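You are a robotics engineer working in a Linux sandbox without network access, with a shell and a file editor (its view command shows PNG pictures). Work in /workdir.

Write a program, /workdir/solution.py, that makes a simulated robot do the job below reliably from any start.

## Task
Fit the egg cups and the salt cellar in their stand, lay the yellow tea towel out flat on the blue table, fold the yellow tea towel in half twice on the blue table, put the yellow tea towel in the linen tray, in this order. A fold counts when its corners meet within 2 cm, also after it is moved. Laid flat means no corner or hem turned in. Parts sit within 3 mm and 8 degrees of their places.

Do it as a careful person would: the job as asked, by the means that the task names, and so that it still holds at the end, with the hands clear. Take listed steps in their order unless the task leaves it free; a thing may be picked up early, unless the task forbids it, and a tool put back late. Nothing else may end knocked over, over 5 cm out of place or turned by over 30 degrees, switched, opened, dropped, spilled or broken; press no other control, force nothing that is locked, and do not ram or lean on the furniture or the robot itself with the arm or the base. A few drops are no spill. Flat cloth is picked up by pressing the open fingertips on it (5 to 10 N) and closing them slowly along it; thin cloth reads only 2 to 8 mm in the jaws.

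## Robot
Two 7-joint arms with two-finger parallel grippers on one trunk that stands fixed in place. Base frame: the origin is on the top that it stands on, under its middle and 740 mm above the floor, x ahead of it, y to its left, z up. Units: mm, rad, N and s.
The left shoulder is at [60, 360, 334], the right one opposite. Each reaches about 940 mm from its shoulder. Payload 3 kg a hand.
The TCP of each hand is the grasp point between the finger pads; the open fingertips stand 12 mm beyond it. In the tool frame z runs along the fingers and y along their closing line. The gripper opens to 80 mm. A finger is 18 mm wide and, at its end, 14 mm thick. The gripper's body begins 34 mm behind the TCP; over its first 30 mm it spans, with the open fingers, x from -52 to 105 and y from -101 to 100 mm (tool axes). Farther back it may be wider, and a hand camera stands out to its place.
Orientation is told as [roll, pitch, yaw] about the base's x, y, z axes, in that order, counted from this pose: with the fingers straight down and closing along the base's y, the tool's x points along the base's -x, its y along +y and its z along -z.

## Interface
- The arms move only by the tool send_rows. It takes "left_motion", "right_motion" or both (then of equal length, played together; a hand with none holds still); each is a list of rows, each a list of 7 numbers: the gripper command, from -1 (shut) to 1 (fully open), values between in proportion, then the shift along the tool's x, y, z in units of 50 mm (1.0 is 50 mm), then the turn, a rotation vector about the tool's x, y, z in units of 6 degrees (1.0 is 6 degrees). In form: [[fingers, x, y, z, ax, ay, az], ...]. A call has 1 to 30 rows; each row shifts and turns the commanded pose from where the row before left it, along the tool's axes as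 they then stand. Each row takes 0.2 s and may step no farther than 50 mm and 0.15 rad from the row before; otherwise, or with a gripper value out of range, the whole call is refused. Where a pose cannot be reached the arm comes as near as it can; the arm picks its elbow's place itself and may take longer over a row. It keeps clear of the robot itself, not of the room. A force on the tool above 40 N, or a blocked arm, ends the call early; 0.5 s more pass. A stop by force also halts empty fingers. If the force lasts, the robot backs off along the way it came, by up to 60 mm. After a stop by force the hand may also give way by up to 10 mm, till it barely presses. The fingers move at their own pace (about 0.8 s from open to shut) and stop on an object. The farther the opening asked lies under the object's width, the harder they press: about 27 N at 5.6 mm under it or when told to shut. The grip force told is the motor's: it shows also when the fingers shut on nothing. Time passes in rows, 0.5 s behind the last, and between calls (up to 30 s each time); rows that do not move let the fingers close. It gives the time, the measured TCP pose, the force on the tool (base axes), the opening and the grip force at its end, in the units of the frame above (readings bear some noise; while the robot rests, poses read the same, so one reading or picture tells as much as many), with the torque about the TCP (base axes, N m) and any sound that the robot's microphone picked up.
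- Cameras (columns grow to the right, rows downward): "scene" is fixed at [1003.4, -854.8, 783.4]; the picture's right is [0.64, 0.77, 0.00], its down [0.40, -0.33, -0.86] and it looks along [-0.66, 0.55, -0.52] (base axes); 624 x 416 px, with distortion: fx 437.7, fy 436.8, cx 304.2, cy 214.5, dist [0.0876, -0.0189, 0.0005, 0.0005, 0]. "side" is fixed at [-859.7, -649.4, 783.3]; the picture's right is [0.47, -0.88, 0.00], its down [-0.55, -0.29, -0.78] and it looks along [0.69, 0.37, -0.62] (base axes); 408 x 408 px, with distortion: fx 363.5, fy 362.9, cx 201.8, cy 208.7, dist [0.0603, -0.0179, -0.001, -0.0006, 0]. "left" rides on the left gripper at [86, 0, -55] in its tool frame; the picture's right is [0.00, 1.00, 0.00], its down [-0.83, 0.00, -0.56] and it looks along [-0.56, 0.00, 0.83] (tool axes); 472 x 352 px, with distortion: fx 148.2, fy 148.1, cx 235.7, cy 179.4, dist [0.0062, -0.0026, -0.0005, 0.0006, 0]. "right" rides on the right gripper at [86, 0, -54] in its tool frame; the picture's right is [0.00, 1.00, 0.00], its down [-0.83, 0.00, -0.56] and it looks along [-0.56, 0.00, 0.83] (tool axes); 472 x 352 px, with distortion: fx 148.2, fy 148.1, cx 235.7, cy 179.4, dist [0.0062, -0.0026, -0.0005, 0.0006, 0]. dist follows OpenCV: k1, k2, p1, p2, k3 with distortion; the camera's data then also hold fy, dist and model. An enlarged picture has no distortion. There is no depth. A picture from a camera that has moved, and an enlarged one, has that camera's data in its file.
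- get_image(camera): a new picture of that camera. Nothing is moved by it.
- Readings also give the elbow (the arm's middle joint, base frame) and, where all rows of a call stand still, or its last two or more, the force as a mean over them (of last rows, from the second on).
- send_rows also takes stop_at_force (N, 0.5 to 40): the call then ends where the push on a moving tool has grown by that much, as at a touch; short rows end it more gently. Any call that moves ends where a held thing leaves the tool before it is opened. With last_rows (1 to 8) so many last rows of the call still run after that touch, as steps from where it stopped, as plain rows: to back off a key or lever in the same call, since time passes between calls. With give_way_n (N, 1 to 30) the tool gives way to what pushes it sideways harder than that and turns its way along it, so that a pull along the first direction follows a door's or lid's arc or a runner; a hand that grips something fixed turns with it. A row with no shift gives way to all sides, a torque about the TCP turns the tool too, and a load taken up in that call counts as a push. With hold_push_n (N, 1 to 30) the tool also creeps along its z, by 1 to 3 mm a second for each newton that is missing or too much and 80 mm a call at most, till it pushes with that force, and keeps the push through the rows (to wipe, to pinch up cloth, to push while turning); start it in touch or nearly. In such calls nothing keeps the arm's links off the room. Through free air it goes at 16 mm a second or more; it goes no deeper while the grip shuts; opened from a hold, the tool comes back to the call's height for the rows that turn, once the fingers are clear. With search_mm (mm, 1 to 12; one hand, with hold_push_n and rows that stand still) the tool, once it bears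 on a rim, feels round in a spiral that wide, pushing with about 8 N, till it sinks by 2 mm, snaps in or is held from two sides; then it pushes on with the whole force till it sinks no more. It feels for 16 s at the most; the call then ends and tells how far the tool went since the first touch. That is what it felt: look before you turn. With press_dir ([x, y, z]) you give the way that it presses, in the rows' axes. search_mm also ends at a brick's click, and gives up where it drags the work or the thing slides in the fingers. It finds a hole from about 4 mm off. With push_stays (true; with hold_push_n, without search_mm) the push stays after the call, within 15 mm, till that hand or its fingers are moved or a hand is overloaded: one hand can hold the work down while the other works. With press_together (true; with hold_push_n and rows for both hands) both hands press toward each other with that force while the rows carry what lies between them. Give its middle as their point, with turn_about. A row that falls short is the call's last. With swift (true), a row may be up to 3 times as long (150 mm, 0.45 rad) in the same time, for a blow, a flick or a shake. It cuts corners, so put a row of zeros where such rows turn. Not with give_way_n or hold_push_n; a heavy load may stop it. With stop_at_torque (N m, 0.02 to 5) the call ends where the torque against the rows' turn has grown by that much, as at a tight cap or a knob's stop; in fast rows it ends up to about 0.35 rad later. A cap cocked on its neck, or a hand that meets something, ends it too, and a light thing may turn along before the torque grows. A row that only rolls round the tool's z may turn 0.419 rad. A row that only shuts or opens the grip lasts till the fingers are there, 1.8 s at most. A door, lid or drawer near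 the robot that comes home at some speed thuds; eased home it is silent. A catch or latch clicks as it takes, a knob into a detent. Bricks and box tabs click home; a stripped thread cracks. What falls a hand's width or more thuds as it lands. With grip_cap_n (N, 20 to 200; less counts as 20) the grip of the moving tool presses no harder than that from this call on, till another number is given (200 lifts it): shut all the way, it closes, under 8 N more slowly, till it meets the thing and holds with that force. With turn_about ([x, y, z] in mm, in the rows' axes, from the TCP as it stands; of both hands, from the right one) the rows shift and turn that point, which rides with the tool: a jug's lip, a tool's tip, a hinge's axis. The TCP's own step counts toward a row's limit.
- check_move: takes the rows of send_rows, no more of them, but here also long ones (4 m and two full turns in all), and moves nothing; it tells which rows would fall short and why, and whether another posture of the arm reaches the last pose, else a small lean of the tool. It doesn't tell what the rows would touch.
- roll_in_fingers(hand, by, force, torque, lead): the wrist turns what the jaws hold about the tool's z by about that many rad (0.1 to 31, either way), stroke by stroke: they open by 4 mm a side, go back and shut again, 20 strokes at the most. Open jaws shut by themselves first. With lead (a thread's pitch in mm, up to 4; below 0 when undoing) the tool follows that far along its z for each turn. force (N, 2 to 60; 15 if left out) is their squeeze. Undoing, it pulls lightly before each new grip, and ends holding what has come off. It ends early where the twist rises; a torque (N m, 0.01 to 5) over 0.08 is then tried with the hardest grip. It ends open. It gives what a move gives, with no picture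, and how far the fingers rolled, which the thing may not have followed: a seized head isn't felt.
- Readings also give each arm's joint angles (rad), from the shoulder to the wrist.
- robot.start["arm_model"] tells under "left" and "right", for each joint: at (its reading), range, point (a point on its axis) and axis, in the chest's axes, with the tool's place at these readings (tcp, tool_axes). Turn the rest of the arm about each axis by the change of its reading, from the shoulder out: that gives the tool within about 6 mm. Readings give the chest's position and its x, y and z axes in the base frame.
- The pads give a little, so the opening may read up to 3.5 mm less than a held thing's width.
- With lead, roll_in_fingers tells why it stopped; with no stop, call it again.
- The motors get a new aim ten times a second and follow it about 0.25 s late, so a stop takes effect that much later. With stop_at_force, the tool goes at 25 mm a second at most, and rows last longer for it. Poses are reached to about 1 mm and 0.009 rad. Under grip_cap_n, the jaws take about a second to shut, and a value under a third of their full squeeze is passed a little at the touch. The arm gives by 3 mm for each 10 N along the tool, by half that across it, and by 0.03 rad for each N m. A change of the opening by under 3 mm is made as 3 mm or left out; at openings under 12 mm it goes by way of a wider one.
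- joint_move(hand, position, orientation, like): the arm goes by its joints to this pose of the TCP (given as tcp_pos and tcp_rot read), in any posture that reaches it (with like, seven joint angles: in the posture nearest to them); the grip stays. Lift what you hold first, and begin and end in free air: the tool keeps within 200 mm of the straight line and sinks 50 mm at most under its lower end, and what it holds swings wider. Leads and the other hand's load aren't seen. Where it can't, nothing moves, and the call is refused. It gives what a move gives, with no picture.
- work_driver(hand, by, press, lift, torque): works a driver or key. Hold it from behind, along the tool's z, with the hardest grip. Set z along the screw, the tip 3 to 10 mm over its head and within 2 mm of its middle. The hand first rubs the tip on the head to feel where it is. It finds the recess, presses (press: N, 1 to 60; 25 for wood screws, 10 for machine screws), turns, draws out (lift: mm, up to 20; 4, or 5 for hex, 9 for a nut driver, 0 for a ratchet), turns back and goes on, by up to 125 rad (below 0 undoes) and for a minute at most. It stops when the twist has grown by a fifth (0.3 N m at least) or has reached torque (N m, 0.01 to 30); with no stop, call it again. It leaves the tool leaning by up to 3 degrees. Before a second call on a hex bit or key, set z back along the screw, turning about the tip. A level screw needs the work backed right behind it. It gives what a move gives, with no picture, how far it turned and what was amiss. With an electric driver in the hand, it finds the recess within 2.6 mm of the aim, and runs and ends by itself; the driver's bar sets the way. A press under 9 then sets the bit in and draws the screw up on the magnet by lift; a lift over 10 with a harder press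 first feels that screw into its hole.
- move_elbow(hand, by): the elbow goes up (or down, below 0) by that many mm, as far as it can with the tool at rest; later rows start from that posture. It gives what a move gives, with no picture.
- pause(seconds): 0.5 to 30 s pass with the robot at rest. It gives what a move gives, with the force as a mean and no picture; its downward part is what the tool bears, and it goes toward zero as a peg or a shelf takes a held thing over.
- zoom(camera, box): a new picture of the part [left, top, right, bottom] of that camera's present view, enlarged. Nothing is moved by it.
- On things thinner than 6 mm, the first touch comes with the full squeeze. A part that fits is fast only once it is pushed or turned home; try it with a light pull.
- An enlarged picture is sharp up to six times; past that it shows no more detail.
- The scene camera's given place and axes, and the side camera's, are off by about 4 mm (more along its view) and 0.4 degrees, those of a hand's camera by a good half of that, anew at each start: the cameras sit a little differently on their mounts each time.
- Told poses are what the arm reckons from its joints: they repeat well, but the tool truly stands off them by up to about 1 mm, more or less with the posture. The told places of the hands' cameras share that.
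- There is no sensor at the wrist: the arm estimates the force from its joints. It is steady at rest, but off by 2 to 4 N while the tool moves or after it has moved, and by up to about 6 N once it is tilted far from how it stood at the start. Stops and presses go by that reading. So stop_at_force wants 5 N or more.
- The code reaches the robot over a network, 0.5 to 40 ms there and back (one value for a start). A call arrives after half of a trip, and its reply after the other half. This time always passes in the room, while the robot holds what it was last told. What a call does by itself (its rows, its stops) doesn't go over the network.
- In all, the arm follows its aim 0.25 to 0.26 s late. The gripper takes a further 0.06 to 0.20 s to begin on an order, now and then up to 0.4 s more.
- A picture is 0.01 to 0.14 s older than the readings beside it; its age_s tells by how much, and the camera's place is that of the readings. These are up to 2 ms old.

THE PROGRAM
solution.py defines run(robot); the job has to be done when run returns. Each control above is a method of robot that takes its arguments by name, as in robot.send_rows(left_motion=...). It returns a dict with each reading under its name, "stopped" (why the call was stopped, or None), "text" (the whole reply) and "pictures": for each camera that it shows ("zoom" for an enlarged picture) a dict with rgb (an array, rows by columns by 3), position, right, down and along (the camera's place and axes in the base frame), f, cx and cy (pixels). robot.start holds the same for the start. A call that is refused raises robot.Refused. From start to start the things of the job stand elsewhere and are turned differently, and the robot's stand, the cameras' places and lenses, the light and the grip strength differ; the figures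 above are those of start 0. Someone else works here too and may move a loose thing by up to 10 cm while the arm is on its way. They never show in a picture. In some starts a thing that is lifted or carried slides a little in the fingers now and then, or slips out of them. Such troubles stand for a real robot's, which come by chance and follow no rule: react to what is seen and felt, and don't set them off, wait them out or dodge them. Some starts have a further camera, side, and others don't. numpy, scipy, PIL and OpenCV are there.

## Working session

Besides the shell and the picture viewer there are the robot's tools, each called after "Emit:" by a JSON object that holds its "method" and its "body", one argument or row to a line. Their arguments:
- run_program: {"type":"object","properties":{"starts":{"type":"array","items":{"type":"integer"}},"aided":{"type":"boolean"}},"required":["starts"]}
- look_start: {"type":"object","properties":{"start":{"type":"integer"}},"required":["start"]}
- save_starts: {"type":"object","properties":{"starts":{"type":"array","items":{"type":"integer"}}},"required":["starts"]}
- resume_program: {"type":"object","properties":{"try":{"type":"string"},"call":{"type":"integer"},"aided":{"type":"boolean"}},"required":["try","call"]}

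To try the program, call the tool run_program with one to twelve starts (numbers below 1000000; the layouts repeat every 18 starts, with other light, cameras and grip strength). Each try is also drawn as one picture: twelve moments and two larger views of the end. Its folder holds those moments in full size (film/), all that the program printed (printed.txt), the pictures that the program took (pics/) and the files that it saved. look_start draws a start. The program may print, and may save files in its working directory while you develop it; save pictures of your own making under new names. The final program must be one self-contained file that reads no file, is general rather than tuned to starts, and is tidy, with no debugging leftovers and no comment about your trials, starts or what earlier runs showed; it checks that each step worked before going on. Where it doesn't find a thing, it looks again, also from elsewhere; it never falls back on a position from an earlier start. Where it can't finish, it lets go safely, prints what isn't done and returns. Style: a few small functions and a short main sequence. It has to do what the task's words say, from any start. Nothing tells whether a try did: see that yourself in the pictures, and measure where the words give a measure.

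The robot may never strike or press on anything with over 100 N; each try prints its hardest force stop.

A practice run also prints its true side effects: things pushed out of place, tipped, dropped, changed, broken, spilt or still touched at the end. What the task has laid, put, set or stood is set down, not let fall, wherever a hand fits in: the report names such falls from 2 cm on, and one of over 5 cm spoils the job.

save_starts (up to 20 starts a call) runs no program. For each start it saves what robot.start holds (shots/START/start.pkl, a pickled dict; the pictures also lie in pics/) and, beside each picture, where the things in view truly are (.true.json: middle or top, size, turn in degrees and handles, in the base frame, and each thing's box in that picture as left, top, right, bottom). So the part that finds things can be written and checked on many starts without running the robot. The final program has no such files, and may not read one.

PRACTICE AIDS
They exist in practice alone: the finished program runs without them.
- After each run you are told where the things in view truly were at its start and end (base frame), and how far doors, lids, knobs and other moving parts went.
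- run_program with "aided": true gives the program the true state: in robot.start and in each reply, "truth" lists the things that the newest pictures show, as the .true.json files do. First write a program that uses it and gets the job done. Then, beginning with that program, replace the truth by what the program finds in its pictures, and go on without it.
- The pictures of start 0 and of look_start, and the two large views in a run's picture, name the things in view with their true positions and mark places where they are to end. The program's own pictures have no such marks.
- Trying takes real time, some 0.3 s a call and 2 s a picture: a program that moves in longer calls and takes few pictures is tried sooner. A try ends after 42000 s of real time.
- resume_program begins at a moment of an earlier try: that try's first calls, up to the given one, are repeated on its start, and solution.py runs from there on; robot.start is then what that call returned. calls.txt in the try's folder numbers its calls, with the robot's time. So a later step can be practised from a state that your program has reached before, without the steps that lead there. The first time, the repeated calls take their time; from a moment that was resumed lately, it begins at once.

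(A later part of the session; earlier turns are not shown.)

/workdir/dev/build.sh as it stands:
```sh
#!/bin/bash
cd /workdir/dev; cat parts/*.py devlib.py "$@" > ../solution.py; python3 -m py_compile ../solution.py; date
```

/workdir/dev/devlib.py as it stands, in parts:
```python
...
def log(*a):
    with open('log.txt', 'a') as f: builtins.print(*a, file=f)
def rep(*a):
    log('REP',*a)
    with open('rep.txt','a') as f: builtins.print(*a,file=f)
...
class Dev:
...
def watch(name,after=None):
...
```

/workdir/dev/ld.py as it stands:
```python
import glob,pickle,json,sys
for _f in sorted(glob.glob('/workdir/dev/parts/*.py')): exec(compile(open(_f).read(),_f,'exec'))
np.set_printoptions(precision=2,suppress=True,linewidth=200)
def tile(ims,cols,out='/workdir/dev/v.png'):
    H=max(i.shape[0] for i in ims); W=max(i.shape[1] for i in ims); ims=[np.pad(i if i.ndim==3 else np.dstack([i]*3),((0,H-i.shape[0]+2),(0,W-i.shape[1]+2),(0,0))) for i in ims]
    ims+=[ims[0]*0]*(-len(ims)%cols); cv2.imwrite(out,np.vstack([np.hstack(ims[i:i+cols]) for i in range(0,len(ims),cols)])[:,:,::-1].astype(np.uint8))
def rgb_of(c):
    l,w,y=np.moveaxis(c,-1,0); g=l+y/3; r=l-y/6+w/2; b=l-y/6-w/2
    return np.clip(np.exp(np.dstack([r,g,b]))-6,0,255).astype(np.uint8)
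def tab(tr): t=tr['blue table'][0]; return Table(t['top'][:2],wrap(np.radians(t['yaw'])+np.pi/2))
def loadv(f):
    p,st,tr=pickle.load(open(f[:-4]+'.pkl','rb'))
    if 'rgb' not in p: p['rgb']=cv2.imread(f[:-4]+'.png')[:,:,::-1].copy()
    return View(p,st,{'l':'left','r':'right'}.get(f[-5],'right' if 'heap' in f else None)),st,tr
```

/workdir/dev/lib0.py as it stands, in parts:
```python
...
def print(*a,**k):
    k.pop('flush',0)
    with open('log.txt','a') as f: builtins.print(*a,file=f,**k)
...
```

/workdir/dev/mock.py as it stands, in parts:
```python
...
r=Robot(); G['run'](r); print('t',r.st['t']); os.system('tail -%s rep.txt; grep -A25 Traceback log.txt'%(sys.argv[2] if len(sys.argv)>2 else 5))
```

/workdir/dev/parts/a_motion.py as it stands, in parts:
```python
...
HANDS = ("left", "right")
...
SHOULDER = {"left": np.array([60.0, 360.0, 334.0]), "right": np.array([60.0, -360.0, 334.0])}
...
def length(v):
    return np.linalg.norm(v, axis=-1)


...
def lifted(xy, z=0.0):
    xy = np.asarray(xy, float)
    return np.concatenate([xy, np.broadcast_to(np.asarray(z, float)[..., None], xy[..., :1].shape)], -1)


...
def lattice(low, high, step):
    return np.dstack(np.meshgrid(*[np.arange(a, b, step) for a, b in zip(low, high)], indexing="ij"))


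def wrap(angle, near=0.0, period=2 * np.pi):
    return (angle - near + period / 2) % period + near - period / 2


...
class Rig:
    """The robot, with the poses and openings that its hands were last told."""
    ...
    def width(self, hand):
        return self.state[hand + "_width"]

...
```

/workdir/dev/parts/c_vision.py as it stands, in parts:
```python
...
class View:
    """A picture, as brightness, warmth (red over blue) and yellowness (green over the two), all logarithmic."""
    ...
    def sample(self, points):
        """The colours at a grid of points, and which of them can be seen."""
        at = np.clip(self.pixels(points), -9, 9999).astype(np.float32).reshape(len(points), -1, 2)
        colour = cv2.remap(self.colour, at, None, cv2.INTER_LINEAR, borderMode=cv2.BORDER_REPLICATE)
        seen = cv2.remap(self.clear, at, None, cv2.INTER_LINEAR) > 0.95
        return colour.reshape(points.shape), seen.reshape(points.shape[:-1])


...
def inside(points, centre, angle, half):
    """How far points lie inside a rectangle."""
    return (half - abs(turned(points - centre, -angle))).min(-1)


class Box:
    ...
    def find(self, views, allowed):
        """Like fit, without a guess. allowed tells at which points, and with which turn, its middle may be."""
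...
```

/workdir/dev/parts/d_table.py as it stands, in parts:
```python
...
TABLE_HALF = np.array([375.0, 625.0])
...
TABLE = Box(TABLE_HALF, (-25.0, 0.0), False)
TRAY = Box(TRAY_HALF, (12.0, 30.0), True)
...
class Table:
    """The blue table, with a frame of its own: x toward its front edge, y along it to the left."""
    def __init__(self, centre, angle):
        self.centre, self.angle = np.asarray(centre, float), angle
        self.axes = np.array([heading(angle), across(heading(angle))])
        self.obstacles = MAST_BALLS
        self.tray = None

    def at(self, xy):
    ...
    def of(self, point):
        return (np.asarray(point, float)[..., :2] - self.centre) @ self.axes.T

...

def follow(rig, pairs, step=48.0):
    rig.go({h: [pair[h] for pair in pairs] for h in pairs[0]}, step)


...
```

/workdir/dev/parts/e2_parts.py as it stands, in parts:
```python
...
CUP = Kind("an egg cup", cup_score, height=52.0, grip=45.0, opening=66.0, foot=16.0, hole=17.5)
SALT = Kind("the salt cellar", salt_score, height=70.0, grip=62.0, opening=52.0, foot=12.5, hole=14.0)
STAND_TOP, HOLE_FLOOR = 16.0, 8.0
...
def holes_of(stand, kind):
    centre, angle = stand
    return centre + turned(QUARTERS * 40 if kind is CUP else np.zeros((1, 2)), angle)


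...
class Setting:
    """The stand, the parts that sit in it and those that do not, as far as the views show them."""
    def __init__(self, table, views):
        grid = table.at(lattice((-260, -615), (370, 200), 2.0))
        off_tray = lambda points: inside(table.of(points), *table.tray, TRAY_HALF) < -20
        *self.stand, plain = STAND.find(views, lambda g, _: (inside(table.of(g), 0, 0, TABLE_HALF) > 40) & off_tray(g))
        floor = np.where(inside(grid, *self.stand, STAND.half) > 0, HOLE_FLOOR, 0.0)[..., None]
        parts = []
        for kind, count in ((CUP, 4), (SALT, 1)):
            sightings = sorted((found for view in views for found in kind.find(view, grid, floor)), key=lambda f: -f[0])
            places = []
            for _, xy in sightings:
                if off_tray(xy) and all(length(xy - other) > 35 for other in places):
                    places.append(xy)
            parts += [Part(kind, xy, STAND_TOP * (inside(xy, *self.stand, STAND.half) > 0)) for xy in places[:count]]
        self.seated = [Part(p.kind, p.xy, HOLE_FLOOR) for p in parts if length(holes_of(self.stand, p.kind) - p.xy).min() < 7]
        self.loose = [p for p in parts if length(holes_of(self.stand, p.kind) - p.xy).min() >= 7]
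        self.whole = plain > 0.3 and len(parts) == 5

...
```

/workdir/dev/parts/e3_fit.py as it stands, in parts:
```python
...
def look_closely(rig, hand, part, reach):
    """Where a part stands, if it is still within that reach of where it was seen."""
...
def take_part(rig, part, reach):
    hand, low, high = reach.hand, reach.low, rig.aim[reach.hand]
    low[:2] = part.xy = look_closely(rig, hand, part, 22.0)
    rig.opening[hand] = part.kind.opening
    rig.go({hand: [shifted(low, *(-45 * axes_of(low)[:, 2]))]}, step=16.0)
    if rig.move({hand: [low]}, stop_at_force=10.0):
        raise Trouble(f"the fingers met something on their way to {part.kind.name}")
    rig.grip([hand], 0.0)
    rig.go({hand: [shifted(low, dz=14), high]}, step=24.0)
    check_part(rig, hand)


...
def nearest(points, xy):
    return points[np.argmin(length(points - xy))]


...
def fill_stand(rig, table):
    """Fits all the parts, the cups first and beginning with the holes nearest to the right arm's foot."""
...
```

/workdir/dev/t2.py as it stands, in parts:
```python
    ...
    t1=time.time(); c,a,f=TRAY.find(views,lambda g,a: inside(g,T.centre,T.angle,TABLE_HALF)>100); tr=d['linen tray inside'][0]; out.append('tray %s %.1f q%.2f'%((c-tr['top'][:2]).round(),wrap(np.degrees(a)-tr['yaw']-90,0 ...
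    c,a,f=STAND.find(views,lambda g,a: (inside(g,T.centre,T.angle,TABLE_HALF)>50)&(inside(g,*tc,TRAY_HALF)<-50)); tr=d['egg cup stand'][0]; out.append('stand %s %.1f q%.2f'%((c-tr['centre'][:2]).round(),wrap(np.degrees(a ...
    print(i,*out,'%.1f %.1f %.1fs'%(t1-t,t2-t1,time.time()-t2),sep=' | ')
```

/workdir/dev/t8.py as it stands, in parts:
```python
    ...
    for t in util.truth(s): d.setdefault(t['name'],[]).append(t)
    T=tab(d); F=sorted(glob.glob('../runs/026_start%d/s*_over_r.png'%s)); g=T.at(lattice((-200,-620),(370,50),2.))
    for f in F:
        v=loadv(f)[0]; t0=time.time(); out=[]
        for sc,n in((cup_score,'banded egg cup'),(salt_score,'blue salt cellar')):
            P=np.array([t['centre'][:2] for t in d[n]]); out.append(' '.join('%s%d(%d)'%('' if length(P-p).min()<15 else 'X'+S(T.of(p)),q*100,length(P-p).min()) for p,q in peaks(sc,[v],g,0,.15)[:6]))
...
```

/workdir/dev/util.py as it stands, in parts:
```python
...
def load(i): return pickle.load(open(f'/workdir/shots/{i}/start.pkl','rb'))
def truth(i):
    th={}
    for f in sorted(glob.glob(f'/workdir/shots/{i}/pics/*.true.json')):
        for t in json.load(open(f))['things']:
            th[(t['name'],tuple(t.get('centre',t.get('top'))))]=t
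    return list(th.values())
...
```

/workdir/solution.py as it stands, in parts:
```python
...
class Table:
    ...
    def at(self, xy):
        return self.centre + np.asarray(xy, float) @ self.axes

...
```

```bash
cd /workdir/dev; cat parts/f_towel.py; cat e20.py
```

```text
# ---------------------------------------------------------------- seeing the towel

TOWEL = np.array([350.0, 505.0])
FRONT, MIDDLE = TABLE_HALF[0], 100.0


class Patch:
    """The points of the table's frame that the towel covers."""

    def __init__(self, grid, mask):
        self.points = grid[mask]
        self.area = mask.sum() * (grid[1, 0, 0] - grid[0, 0, 0]) ** 2
        if self.area < 5000:
            raise Trouble("the towel is not to be seen")
        self.edge = grid[mask & ~ndimage.binary_erosion(mask)]

    def farthest(self, way):
        return self.edge[np.argmax(self.edge @ np.asarray(way, float))]

    def inward(self, tip):
        return unit(self.points[length(self.points - tip) < 50].mean(0) - tip)

    def corners(self):
        """Near left, far left, far right and near right."""
        return np.array([self.farthest(way) for way in QUARTERS])


def towel_on_table(rig, table, hands=HANDS):
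    """The towel, as those hands see it from where they are."""
    views = []
    for h in hands:
        y = table.of(rig.aim[h])[1]
        field = [(x, y + SIDE[h] * dy) for x in (-110, 400) for dy in (-215, 150)]
        views.append(look(rig, h, lifted(table.at(field))))
    grid = lattice((-160, -330), (FRONT - 1, 560), 2.0)
    colour, seen = top_view(views, lifted(table.at(grid)))
    free = seen & (inside(grid, *table.tray, TRAY_HALF) < -5)
    yellow = (free & (colour[..., 1] > 0.6) & (colour[..., 2] > 0.25)).astype(np.uint8)
    cloth = (free & (colour[..., 1] > 0.25)).astype(np.uint8) & cv2.dilate(yellow, disc(14))
    return Patch(grid, main_part(cv2.morphologyEx(cloth, cv2.MORPH_OPEN, disc(1)), yellow))


def survey(rig, table, hands=HANDS, middle=MIDDLE):
    """Looks down on the towel from over its two ends."""
    lift(rig, table, hands, 130)
    rig.go({h: [table.pose(h, (190, middle + 215 * SIDE[h]), 300, -SIDE[h] * np.pi / 2)] for h in hands})
    rig.raise_elbows(hands)
    return towel_on_table(rig, table, hands)


def towel_in_heap(rig, table):
    """The towel as the right hand sees it beside the table."""
    grid = lattice((-400, -1300), (420, -450), 3.0)
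    colour, seen = look(rig, "right").sample(lifted(table.at(grid), 6.0))
    colour = colour - np.median(colour[seen], axis=0) * [0, 1, 1]
    yellow = (seen & (colour[..., 1] > 0.05) & (colour[..., 2] > 0.2)).astype(np.uint8)
    yellow = cv2.morphologyEx(yellow, cv2.MORPH_OPEN, disc(1))
    return Patch(grid, main_part(cv2.morphologyEx(yellow, cv2.MORPH_CLOSE, disc(6)), yellow))


# ---------------------------------------------------------------- handling the towel

def pinch(rig, table, spots, opening, layers=1, force=7.0, roll=0.0, sweep=0.0):
    """Presses the open fingertips on the cloth, closes them slowly and lifts it a little.

    Each hand has a spot: its point, and the way along which it closes. With roll, the finger that this way
    points from is the lower one; with sweep, it does that much more of the closing than the other.
    """
    poses, drift = {}, {}
    for h, (point, way) in spots.items():
        yaw = wrap(angle_of(way) + np.pi / 2, rig.aim[h][3] - table.angle, np.pi)
        poses[h] = table.pose(h, point, 15, yaw)
        poses[h][2] = tip_drop(poses[h]) + 2.5 + 1.2 * layers
        poses[h][4:] += roll * way @ table.axes
        drift[h] = -sweep / 2 * way @ table.axes
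        rig.opening[h] = opening
    rig.go({h: [shifted(p, dz=80), shifted(p, dz=30)] for h, p in poses.items()})
    rig.raise_elbows(poses)
    rig.move({h: [p] for h, p in poses.items()}, step=7.0)
    for _ in range(4):
        rig.opening.update({h: min(rig.width(h), opening) for h in poses})
        count = max(int((max(rig.opening[h] for h in poses) - 12) / 4), 0)
        steps = {h: np.linspace(w, min(w, 12), count + 1) for h in poses for w in [rig.opening[h]]}
        if not rig.jaws({h: [s[0]] * 4 + [*s, 0, 0] for h, s in steps.items()}, drift, hold_push_n=force):
            break
    rig.opening.update(dict.fromkeys(poses, 0.0))
    rig.shift(poses, dz=40, step=14.0)
    return all(rig.holds(h) for h in poses)


def pinch_tip(rig, table, hand, patch, tip, depth=22.0):
    """Takes a pointed end of the towel between the fingers."""
    inward = patch.inward(tip)
    point = tip + depth * inward
    rig.opening[hand] = 50.0
    rig.go({hand: [table.pose(hand, point, 130, table.facing(hand, point, angle_of(inward)))]})
    return pinch(rig, table, {hand: (point, across(inward))}, 50.0, force=6.0)


def hold(rig, table):
    """The middle, the span and the turn of the line between the hands."""
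    left, right = table.of(rig.aim["left"]), table.of(rig.aim["right"])
    return (left + right) / 2, length(left - right), wrap(angle_of(left - right) - np.pi / 2)


def check_hold(rig, hands=HANDS):
    if not all(rig.holds(h) for h in hands):
        raise Trouble("the towel slipped out of the fingers")


def stretch(rig, table, most):
    """Draws the hands apart till the towel is taut. Tells their span."""
    centre, span, turn = hold(rig, table)
    z = rig.aim["left"][2]
    rig.move({h: [p] for h, p in table.pair(centre, span + 10, z, turn).items()}, step=3.0)
    rig.move({h: [p] for h, p in table.pair(centre, most, z, turn).items()}, step=10.0, stop_at_force=6.0)
    check_hold(rig)
    return hold(rig, table)[1]


def lay(rig, table, span, profile, y=MIDDLE, step=32.0):
    """Takes the hands, side by side, through a list of x and z."""
    follow(rig, [table.pair(np.array([x, y]), span, z) for x, z in profile], step)
    check_hold(rig)


def let_go(rig, table, hands=HANDS, opening=40.0):
    """Lowers the hands that hold the towel, opens them and lifts them."""
    held = [h for h in hands if rig.holds(h) and rig.aim[h][2] > 46]
    if held:
        rig.go({h: [np.r_[p[:3], rig.aim[h][3], p[4:]]] for h in held
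                for p in [table.pose(h, table.of(rig.aim[h]), 45, rig.aim[h][3] - table.angle)]}, step=30.0)
    rig.grip(hands, opening)
    lift(rig, table, hands, 130)


def fetch_towel(rig, table):
    """Takes the towel from its heap and draws it over the front edge onto the blue table."""
    hand = "right"
    foot = table.of(SHOULDER[hand])
    for attempt in range(5):
        spot = np.array([20.0 - 40 * (attempt % 3), -830.0])
        lift(rig, table, [hand], 200)
        swing(rig, hand, table.pose(hand, spot, 330, angle_of(spot - foot), True), 430, 330)
        heap = towel_in_heap(rig, table)
        awkward = np.maximum(0, abs(length(heap.edge - foot) - 490) - 150)
        tip = heap.edge[np.argmax(length(heap.edge - heap.points.mean(0)) - 3 * awkward)]
        inward = heap.inward(tip)
        point = tip + (22 + 10 * attempt) * inward
        yaw = wrap(angle_of(inward), angle_of(point - foot) + 0.4, np.pi)
        rig.go({hand: [table.pose(hand, point, 150, yaw)]})
        if pinch(rig, table, {hand: (point, across(inward))}, 56.0, layers=3, force=6.0):
            break
    else:
        raise Trouble("the towel cannot be picked up")
    out = heading(bearing(hand, rig.aim[hand]))
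    lift(rig, table, [hand], 200)
    rig.go({hand: [pose(SHOULDER[hand][:2] + out * r, z, rig.aim[hand][3], out * lean)
                   for r, z, lean in ((max(340, length(point - foot) - 60), 480, 0.1), (400, 740, 0.5))]})
    rig.raise_elbows([hand])
    swing(rig, hand, table.pose(hand, (FRONT + 45, -70), 700, 1.2, True), 440, 750)
    rig.go({hand: [table.pose(hand, xy, z, 1.2, z > 100) for xy, z in
                   (((FRONT + 55, 120), 450), ((FRONT + 50, 150), 330), ((30, 50), 300), ((-10, 40), 130))]}, step=42.0)
    check_hold(rig, [hand])
    let_go(rig, table, [hand])


def hold_diagonal(rig, table, way):
    """Gets two opposite corners into the hands: the lowest point of the hanging towel is always a corner."""
    for _ in range(5):
        patch = survey(rig, table)
        tip = patch.farthest(way) if way else patch.edge[np.argmax(length(patch.edge - patch.points.mean(0)))]
        way = None
        rig.go({"right": [table.pose("right", (230, -260), 330, np.pi / 2, True)]})
        if not pinch_tip(rig, table, "left", patch, tip):
            let_go(rig, table, ["left"])
            continue
        lift(rig, table, ["left"], 150)
        rig.go({"left": [table.pose("left", xy, z, -1.0, True) for xy, z in (((200, 60), 480), ((230, -40), 670))]})
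        rig.raise_elbows(["left"])
        rig.go({"left": [table.pose("left", xy, z, -1.0, True) for xy, z in (((235, -50), 610), ((130, 350), 340))]}, 40.0)
        check_hold(rig, ["left"])
        patch = survey(rig, table, ["right"], 60.0)
        tip = patch.farthest((0.25, -1.0))
        if length(tip - table.of(rig.aim["left"])) > 250 and pinch_tip(rig, table, "right", patch, tip):
            lift(rig, table, ["right"], 120)
            follow(rig, [table.pair(np.array([190.0, MIDDLE]), 380, 340)])
            rig.raise_elbows()
            span = stretch(rig, table, 585)
            if span > 540:
                return span
            lay(rig, table, span - 20, [(90, 300), (300, 110)])
        let_go(rig, table)
        way = (0.0, -1.0)
    raise Trouble("two opposite corners of the towel cannot be got")


def lay_out(rig, table, inward):
    """Lets the towel hang from the long edge between the hands, and lays it down by drawing it along."""
    lift(rig, table, HANDS, 90)
    follow(rig, [table.pair(np.array([200.0, MIDDLE]), min(hold(rig, table)[1], 430), 390)])
    rig.raise_elbows()
    span = stretch(rig, table, 500) - 4
    if span < 420:
        raise Trouble("the hands do not hold the long edge of the towel")
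    if inward:
        lay(rig, table, span, [(FRONT + 50, 390), (FRONT + 50, 190), (FRONT - 15, 165), (85, 60), (40, 30), (25, 22)])
    else:
        lay(rig, table, span, [(0, 390), (-20, 355), (35, 318), (310, 50), (340, 22)])
    smooth_out(rig, table, np.array([-1.0 if inward else 1.0, 0.0]))


def smooth_out(rig, table, way):
    """Lets go of the corners so that their hems come to lie outward."""
    way = way @ table.axes
    rig.move({h: [np.r_[rig.aim[h][:2], tip_drop(rig.aim[h]) + 2, rig.aim[h][3:]]] for h in HANDS}, step=2.0)
    rig.jaws({h: [14, 23, 32, 41, 50] for h in HANDS}, dict.fromkeys(HANDS, way / 2))
    rig.shift(HANDS, dz=30)


def pinch_corners(rig, table, patch, far):
    """Takes the two near or the two far corners."""
    for attempt in range(4):
        corners = patch.corners()
        ends = dict(zip(HANDS, corners[[1, 2] if far else [0, 3]]))
        along = unit(ends["right"] - ends["left"])
        inward = across(along) * (-1 if far else 1)
        spots = {h: (ends[h] + SIDE[h] * along * (13 + 4 * attempt) + inward * 21, inward) for h in HANDS}
        rig.go({h: [table.pose(h, spots[h][0], 130, angle_of(along * SIDE[h]))] for h in HANDS})
        if pinch(rig, table, spots, 50.0 + 2 * attempt, force=5.0, roll=0.025):
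            return
        let_go(rig, table)
        patch = survey(rig, table)
    raise Trouble("the corners of the towel cannot be picked up")


def misfit(patch, size):
    """How far the towel's corners lie from those of a rectangle of that size, at most."""
    corners = patch.corners() - patch.corners().mean(0)
    ideal = QUARTERS * size / 2
    turn = np.arctan2((across(ideal) * corners).sum(), (ideal * corners).sum())
    return length(turned(ideal, turn) - corners).max()


def lies_flat(patch):
    return misfit(patch, TOWEL) < 11 and patch.area > 0.96 * TOWEL.prod()


def flatten(rig, table, way):
    """Lays the towel out flat, however it lies on the table."""
    span = hold_diagonal(rig, table, way)
    lay(rig, table, span - 12, [(80, 310), (90, 265), (210, 170), (325, 75)])
    rig.raise_elbows()
    rig.shift(["left"], *np.array([-10.0, -25.0]) @ table.axes, -25)
    let_go(rig, table, ["left"])
    for attempt in range(3):
        patch = survey(rig, table, ["left"], 40.0)
        if pinch_tip(rig, table, "left", patch, patch.farthest((-0.9, 0.45)), 22.0 + 5 * attempt):
            break
        let_go(rig, table, ["left"])
    check_hold(rig)
    lay_out(rig, table, True)
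    for attempt in range(5):
        patch = survey(rig, table)
        if lies_flat(patch):
            return patch
        if patch.area < 0.6 * TOWEL.prod():
            break
        pinch_corners(rig, table, patch, attempt % 2 == 0)
        lay_out(rig, table, attempt % 2 == 1)
    raise Trouble("the towel does not lie flat")


def pinch_middle(rig, table, patch, layers, force=7.0):
    """Takes the towel by the line that halves it, with the left hand near and the right one far."""
    corners = patch.corners()
    near, far = corners[[0, 3]].mean(0), corners[[1, 2]].mean(0)
    way = unit(far - near)
    near, far = near + way * max(14, min(28, length(far - near) - 222)), far - way * 14
    follow(rig, [table.pair((near + far) / 2, max(length(far - near), 260), 200, turn) for turn in (0.4, 0.8, 1.2, 1.57)])
    spots = {"left": (near, across(way)), "right": (far, across(way))}
    pinch(rig, table, spots, 58.0 if layers == 1 else 80.0, layers, force)
    check_hold(rig)


def lay_hanging(rig, table, drop, end, floor=0.0):
    """Lifts the towel, which hangs that far, out beyond the front edge and draws it in till the hands are at end."""
    centre, span, turn = hold(rig, table)
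    follow(rig, [table.pair(centre, span + 2, z, turn) for z in (drop / 2, drop + 45 + floor)])
    rig.raise_elbows()
    out = np.array([FRONT + 50, end[1]])
    follow(rig, [table.pair(centre + (out - centre) * k * k, span + 2, drop + 45 + floor, turn * (1 - k))
                 for k in np.linspace(0, 1, 7)[1:]], 40.0)
    rig.raise_elbows()
    check_hold(rig)
    lay(rig, table, span + 2, [(FRONT + 50, drop * 0.55 + floor), (FRONT - 10, drop * 0.45 + floor),
                               (end[0] + 70, 55 + floor), (end[0] + 20, 30 + floor), (end[0], 22 + floor)], end[1], 28.0)


def release_fold(rig, table):
    """Opens the fingers and strokes the fold down flat."""
    rig.grip(HANDS, 22.0)
    rig.shift(HANDS, *np.array([-45.0, 0.0]) @ table.axes, -2, step=12.0)
    lift(rig, table, HANDS, 90)


def pinch_fold(rig, table, patch, layers, depth=22.0, opening=44.0, force=7.0, sweep=1.0, roll=None):
    """Takes the folded towel by the ends of its fold, which is its near edge."""
    corners = patch.corners()
    along = unit(corners[3] - corners[0])
    inward = across(along)
    insets = dict(zip(HANDS, (max(14, min(28, length(corners[3] - corners[0]) - 222)), -14)))
    spots = {}
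    for h, corner in zip(HANDS, corners[[0, 3]]):
        point = corner + along * insets[h]
        beside = patch.edge[abs((patch.edge - point) @ along) < 10]
        spots[h] = (point + inward * (((beside - point) @ inward).min() + depth - opening / 2), inward)
    rig.go({h: [table.pose(h, spots[h][0], 130, angle_of(along * SIDE[h]))] for h in HANDS})
    pinch(rig, table, spots, opening, layers, force, 1.2 * layers / 54 if roll is None else roll, sweep)
    check_hold(rig)
def true_tray(T):
    t=Dev.truth['linen tray inside'][0]; return T.of(t['top']),wrap(np.radians(t['yaw'])-T.angle+np.pi/2,0,np.pi)
def slide_tray(rig,T,to):
    h='left'; (c0,a0),(c1,a1)=T.tray,to
    def P(c,a,z): return T.pose(h,c-heading(a+np.pi/2)*113,z,a+turn)
    turn=T.facing(h,c0-heading(a0+np.pi/2)*113,a0)-a0; rig.opening[h]=40
    rig.go({h:[P(c0,a0,150)]}); rig.raise_elbows([h]); rig.go({h:[P(c0,a0,26)]},step=25); rig.grip([h],0)
    rig.go({h:[P(c0+(c1-c0)*k,a0+(a1-a0)*k,26) for k in(.5,1)]},step=14); rig.grip([h],30); rig.go({h:[P(c1,a1,150)]}); T.tray=to
def w_survey(p,rig,T,hands=HANDS,*a,**k):
    c=tc(); tell('sv',len(hands),'A%.2f'%(p.area/TOWEL.prod()),'mis%d'%misfit(p,TOWEL),'err',S([length(c[:,:2]-x).min() for x in p.corners()]),S([length(p.corners()[i]-p.corners()[i-1]) for i in range(4)]))
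watch('survey',w_survey)
watch('pinch',lambda r,rig,T,spots,*a,**k: rep('pinch',Dev.tag,*[rig.width(h) for h in spots]))
watch('stretch',lambda r,*a: rep('span',int(r)))
watch('pinch_tip',lambda r,rig,T,h,p,tip,*a: rep('tip',S(tip),'err',int(length(tc()[:,:2]-tip).min())))
for n in 'fetch_towel hold_diagonal lay_out pinch_corners flatten pinch_middle pinch_fold lay_hanging'.split(): watch(n)
_smooth=smooth_out
def smooth_out(rig,T,way):
    V=VAR%3; w=way@T.axes
    if V==0: return _smooth(rig,T,way)
    rig.move({h:[np.r_[rig.aim[h][:2],tip_drop(rig.aim[h])+3,rig.aim[h][3:]]] for h in HANDS},step=3.)
    if V==1:
        rig.jaws({h:[0,0,0,14,22,30,38,46,54,54] for h in HANDS},dict.fromkeys(HANDS,w/2),hold_push_n=4.)
    else:
        rig.grip(HANDS,30.)
        rig.move({h:[rig.aim[h]]*4+[shifted(rig.aim[h],*(-w*14)),shifted(rig.aim[h],*(w*18))] for h in HANDS},step=7.,hold_push_n=4.)
    rig.aim.update({h:rig.measured(h) for h in HANDS}); rig.shift(HANDS,dz=30)
def legs(rig,tag):
    snap(rig,tag,hold(rig,Dev.table)[0],30,260); c=np.array(tw()['own_corners']); rep(tag,'legs',S([min(length(p-rig.aim[h][:3]) for h in HANDS) for p in c]))
GV=[dict(),dict(depth=30,sweep=0),dict(depth=14,opening=36),dict(depth=34,opening=60),dict(roll=0),dict(force=12,roll=.03,depth=26,opening=50,sweep=.6)]
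@guarded
def run(robot):
    rig=Rig(robot); T=true_table(); T.tray=true_tray(T); slide_tray(rig,T,(np.array([180.,505]),0.))
    rig.go({'left':[T.pose('left',(150,380),300,-np.pi/2)]})
    fetch_towel(rig,T); snap(rig,'fetched'); tell('fetched')
    try: p=flatten(rig,T,(1,.25))
    except Trouble as e:
        rep('TROUBLE #%d'%Dev.n,e); let_go(rig,T); p=survey(rig,T)
        if p.area<.9*TOWEL.prod(): p=flatten(rig,T,None)
    snap(rig,'flat'); pinch_middle(rig,T,p,1); lay_hanging(rig,T,250,(115,100)); release_fold(rig,T); p=survey(rig,T); rep('F1',gaps())
    for i in range(3):
        F=(7,12,18)[(VAR+i)%3]; pinch_middle(rig,T,p,2,F); legs(rig,'tent%d'%F)
        if i==2: break
        rig.shift(HANDS,dz=-30,step=14); rig.grip(HANDS,40.); lift(rig,T,HANDS,200); c,s,a=hold(rig,T); follow(rig,[T.pair(c,300,220,t) for t in(1.2,.8,.4,0)])
        p=survey(rig,T); G=(VAR+i)%6; pinch_fold(rig,T,p,2,**GV[G]); lift(rig,T,HANDS,150); stretch(rig,T,330); lay_hanging(rig,T,250,(115,100)); release_fold(rig,T); p=survey(rig,T); rep('G%d_2'%G,gaps())
    lay_hanging(rig,T,175,(195,20)); release_fold(rig,T); p=survey(rig,T,middle=20); rep('F2',gaps()); snap(rig,'f2',(260,20),0,220)
    for i in range(2):
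        G=(VAR+i*3)%6; pinch_fold(rig,T,p,4,**GV[G]); lay_hanging(rig,T,175,(195,20)); release_fold(rig,T); p=survey(rig,T,middle=20); rep('G%d_4'%G,gaps()); snap(rig,'g',(260,20),0,220)
```

```bash
cd /workdir/dev; python3 - <<'E'
s=open('parts/d_table.py').read()
s=s.replace("""        self.tray = None
""","""        self.tray = self.tray_home = self.stand_home = None
""")
s=s.replace('''def follow(rig, pairs, step=48.0):''','''def find_table(rig):
    """The table, on which both arms stand, and the tray on it."""
    views = [View(picture, rig.state, name if name in HANDS else None) for name, picture in rig.robot.start["pictures"].items()]
    centre, angle, _ = TABLE.find(views, lambda grid, angle: np.minimum(
        *[inside(SHOULDER[h][:2], grid, angle, TABLE_HALF) for h in HANDS]) > 20)
    table = Table(centre, angle)
    centre, angle, _ = TRAY.find(views, lambda grid, _: inside(table.of(grid), 0, 0, TABLE_HALF) > 100)
    table.tray = table.of(centre), wrap(angle - table.angle, 0, np.pi)
    return table


def follow(rig, pairs, step=48.0):''')
open('parts/d_table.py','w').write(s)
E
cat > t9.py <<'E'
exec(open('ld.py').read()); import util,time
S=lambda a: str(np.round(np.asarray(a,float)).astype(int).tolist()).replace(' ','')
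class Rb: pass
for s in(0,2,3,12,13,14):
    d={}
    for t in util.truth(s): d.setdefault(t['name'],[]).append(t)
    rb=Rb(); rb.start=util.load(s); rig=Rig(rb); t0=time.time(); T=find_table(rig); T0=tab(d); print(s,'table',S(T.centre-T0.centre),np.degrees(T.angle-T0.angle).round(1),S(T.tray[0]),round(time.time()-t0,1))
    F=sorted(glob.glob('../runs/026_start%d/s*_over_r.png'%s))[1::2]
    V=[loadv(f)[0] for f in F]
    for k in range(1,len(V)+1):
        t0=time.time(); st=Setting(T,V[:k]); tt=d['egg cup stand'][0]
        out=[]
        for p in st.loose+st.seated:
            P=np.array([t['centre'][:2] for t in d['banded egg cup' if p.kind is CUP else 'blue salt cellar']]); out.append('%s%d'%('c' if p.kind is CUP else 's',length(P-p.xy).min()))
        print('  ',k,st.whole,S(st.stand[0]-tt['centre'][:2]),round(np.degrees(wrap(st.stand[1]-np.radians(tt['yaw']),0,np.pi/2)),1),*out,round(time.time()-t0,1))
E
python3 t9.py; python3 -c "
import util
for t in util.truth(0): print(t)" | cut -c1-300
```

```text
0 table [6,1] -0.3 [47,364] 0.7
   1 False [-13,11] 6.4 c1 c0 c2 c1 s0 2.2
   2 True [0,-1] -0.4 c2 c2 c0 c3 s0 3.0
   3 True [0,-1] -0.5 c1 c2 c1 c3 s0 4.4
2 table [1,-6] 0.2 [152,463] 0.7
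   1 False [-5,2] -0.6 c6 c4 c8 2.3
   2 True [0,0] -0.6 c6 c1 c3 c2 s2 3.2
   3 True [0,1] -0.4 c2 c6 c1 c1 s2 4.0
3 table [-2,-8] -0.1 [51,373] 0.7
   1 False [-7,1] 0.0 c7 c7 c7 s24 2.2
   2 True [1,3] 0.3 c2 c7 c7 c7 s24 3.1
   3 True [1,3] 0.9 c2 c3 c3 c4 s24 4.3
12 table [3,-1] 0.2 [110,301] 0.7
   1 False [6,-1] 0.1 c2 c3 c1 s5 2.3
   2 True [-1,-2] -0.7 c1 c2 c1 c1 s5 3.2
   3 True [0,-3] -0.9 c2 c1 c1 c1 s5 4.1
13 table [0,-11] 0.0 [153,344] 0.7
   1 False [-2,-6] 0.6 c4 c5 2.2
   2 True [-4,-1] 0.6 c4 c5 c2 c5 s7 3.1
   3 True [-3,0] -0.4 c3 c4 c5 c2 s6 4.0
14 table [0,-4] -0.1 [71,368] 0.6
   1 False [1,-1] -0.9 c2 c3 c4 2.2
   2 True [1,0] -0.7 c1 c2 c2 c3 s3 3.0
   3 True [1,1] -0.7 c1 c2 c1 c2 s3 4.2
{'name': 'egg cup stand', 'centre': [225.0, -326.0, 8.0], 'size': [132.0, 132.0, 16.0], 'yaw': -30.0, 'tilt': 0, 'foot_top_z': [0.0, 16.0], 'box': [241, 179, 288, 195]}
{'name': 'banded egg cup', 'centre': [159.0, -10.0, 26.0], 'size': [46.0, 43.0, 52.0], 'yaw': -59.0, 'tilt': 0, 'foot_top_z': [0.0, 52.0], 'box': [175, 159, 187, 176]}
{'name': 'banded egg cup', 'centre': [192.0, -157.0, 26.0], 'size': [46.0, 43.0, 52.0], 'yaw': -21.0, 'tilt': 0, 'foot_top_z': [0.0, 52.0], 'box': [213, 164, 225, 181]}
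{'name': 'banded egg cup', 'centre': [43.0, -106.0, 26.0], 'size': [46.0, 43.0, 52.0], 'yaw': 57.0, 'tilt': 0, 'foot_top_z': [0.0, 52.0], 'box': [182, 181, 195, 198]}
{'name': 'banded egg cup', 'centre': [66.0, -198.0, 26.0], 'size': [46.0, 43.0, 52.0], 'yaw': 20.0, 'tilt': 0, 'foot_top_z': [0.0, 52.0], 'box': [207, 185, 220, 202]}
{'name': 'blue salt cellar', 'centre': [386.0, -87.0, 35.0], 'size': [29.0, 29.0, 70.0], 'yaw': 143.0, 'tilt': 0, 'foot_top_z': [0.0, 70.0], 'box': [221, 137, 228, 154]}
{'name': 'yellow tea towel', 'centre': [-385.0, -485.0, 20.0], 'corners': [[-399.0, -640.0, 1.0], [-231.0, -452.0, 1.0], [-489.0, -415.0, 20.0], [-536.0, -567.0, 14.0]], 'top_z': 72.0, 'own_corners': [[-231.0, -452.0, 1.0], [-343.0, -502.0, 1.0], [-403.0, -473.0, 42.0], [-399.0, -640.0, 1.0]], 'lies
{'name': 'blue table', 'top': [290.0, 134.0, 0.0], 'size': [1250.0, 750.0], 'yaw': -135.0}
{'name': 'linen tray inside', 'top': [587.0, 361.0, 5.0], 'size': [219.0, 309.0], 'yaw': -141.0}
```

```bash
cd /workdir/dev; cat > t9b.py <<'E'
exec(open('ld.py').read()); import util,time
S=lambda a: str(np.round(np.asarray(a,float)).astype(int).tolist()).replace(' ','')
s=3; d={}
for t in util.truth(s): d.setdefault(t['name'],[]).append(t)
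T=tab(d); F=sorted(glob.glob('../runs/026_start%d/s*_over_r.png'%s))[1::2]; p=np.array(d['blue salt cellar'][0]['centre'][:2]); ims=[]
for f in F:
    v=loadv(f)[0]; g=T.at(lattice((-260,-615),(370,200),2.)); print([(round(q,2),S(xy-p)) for q,xy in SALT.find(v,g,0.)],S(v.position))
    g=lattice(p-100,p+100,.7); ims.append(rgb_of(v.sample(lifted(g,30))[0]))
tile(ims,3)
E
python3 t9b.py
```

```text
[(np.float32(0.92), '[-11,1]')] [-211,-85,434]
[(np.float32(0.9), '[0,7]')] [433,-264,435]
[(np.float32(0.88), '[-2,2]')] [225,-12,435]
```

View /workdir/dev/v.png

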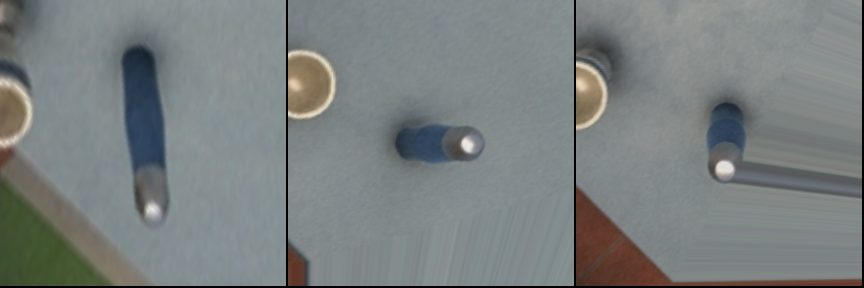

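```bash
cd /workdir/dev; python3 - <<'E'
s=open('parts/e2_parts.py').read()
s=s.replace("""            sightings = sorted((found for view in views for found in kind.find(view, grid, floor)), key=lambda f: -f[0])
            places = []
            for _, xy in sightings:
""","""            sightings = [(score - length(xy - view.position[:2]) / 3000, xy)
                         for view in views for score, xy in kind.find(view, grid, floor)]
            places = []
            for _, xy in sorted(sightings, key=lambda sighting: -sighting[0]):
""")
open('parts/e2_parts.py','w').write(s)
s=open('parts/e3_fit.py').read()
s=s.replace("look_closely(rig, hand, part, 22.0)","look_closely(rig, hand, part, 28.0)")
open('parts/e3_fit.py','w').write(s)
E
cat > cupdev.py <<'E'
def truth_of(kind): return np.array([t['centre'] for t in Dev.truth['banded egg cup' if kind is CUP else 'blue salt cellar']])
def true_stand(): t=Dev.truth['egg cup stand'][0]; return np.array(t['centre'][:2]),np.radians(t['yaw'])
def perr(kind,xy): P=truth_of(kind)[:,:2]; return (nearest(P,xy)-xy)
def F1(a): return str(np.round(np.asarray(a,float),1).tolist()).replace(' ','')
def w_sp(st,rig,T):
    rep('survey #%d t%d'%(Dev.n,rig.state['t']),st.whole,'stand',S(st.stand[0]-true_stand()[0]),'seated',len(st.seated),'loose',*['%s%d'%('c' if p.kind is CUP else 's',length(perr(p.kind,p.xy))) for p in st.loose])
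watch('survey_parts',w_sp)
watch('look_closely',lambda r,rig,h,p,reach: log('close',F1(perr(p.kind,r)),F1(r-p.xy)))
watch('take_part',lambda r,rig,p,re: log('took',re.hand,'cost',int(re.cost),'w',rig.width(re.hand)))
watch('round_edge',lambda r,v,g,reach,z,rad,*a: log('edge',rad,F1(r-g),'true',F1(nearest(holes_of(true_stand(),CUP if rad>15 else SALT),r)-r if z==STAND_TOP else perr(CUP if rad>15 else SALT,r))))
watch('refit_stand',lambda r,rig,h,st: log('refit',F1(st.stand[0]-true_stand()[0]),F1(np.degrees(wrap(st.stand[1]-true_stand()[1],0,np.pi/2)))))
def w_seat(r,rig,st,kind,re):
    P=truth_of(kind); k=np.argmin(length(P[:,:2]-re.low[:2])); rep('seat #%d'%Dev.n,re.hand[0],'p%.1f'%length(re.low[4:]),len(st.seated),'off %.0f z%d'%(length(holes_of(true_stand(),kind)-P[k,:2]).min(),P[k,2]))
watch('seat_part',w_seat)
watch('set_down',lambda r,rig,h,kind,low: rep('set_down #%d'%Dev.n,h[0],S(Dev.table.of(low))))
watch('ease_stand',lambda r,rig,T,st: log('eased',S(true_stand()[0]-T.stand_home)))
watch('move_part'); watch('choose_reaches',lambda r,*a: log('options',[(t.hand[0],round(length(t.low[4:]),1),int(t.cost),int(p.cost),d) for t,p,d in r[:8]]))
watch('travel',lambda r,*a: r or log('NO WAY'))
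def print(*a): rep('P#%d'%Dev.n,*a)
E
cat > e24.py <<'E'
@guarded
def run(robot):
    rig=Rig(robot); T=Dev.table=find_table(rig)
    try: fill_stand(rig,T)
    finally: rep('END t',int(rig.state['t']),'stand moved',S(true_stand()[0]-T.stand_home))
E
./build.sh cupdev.py e24.py; timeout 300 python3 mock.py 0 8
```

```text
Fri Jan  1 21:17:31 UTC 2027
P#105 Looking again, because an egg cup is no longer where it was
survey #122 t0 False stand [214,189] seated 0 loose c5 s8
P#126 Looking again, because an egg cup is no longer where it was
survey #143 t0 False stand [214,189] seated 0 loose c5 s8
P#147 Looking again, because an egg cup is no longer where it was
survey #164 t0 False stand [214,189] seated 0 loose c5 s8
END t 0 stand moved [-214,-189]
EXC #164 Trouble('not all the parts sit in their stand') ['fill_stand']
Traceback (most recent call last):
  File "solution.py", line 1380, in run
    try: f(robot)
         ~^^^^^^^
  File "solution.py", line 1424, in run
    try: fill_stand(rig,T)
         ~~~~~~~~~~^^^^^^^
  File "solution.py", line 1012, in fill_stand
    raise Trouble("not all the parts sit in their stand")
Trouble: not all the parts sit in their stand

REP EXC #164 Trouble('not all the parts sit in their stand') ['fill_stand']
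REAL 230
t 0.0
```

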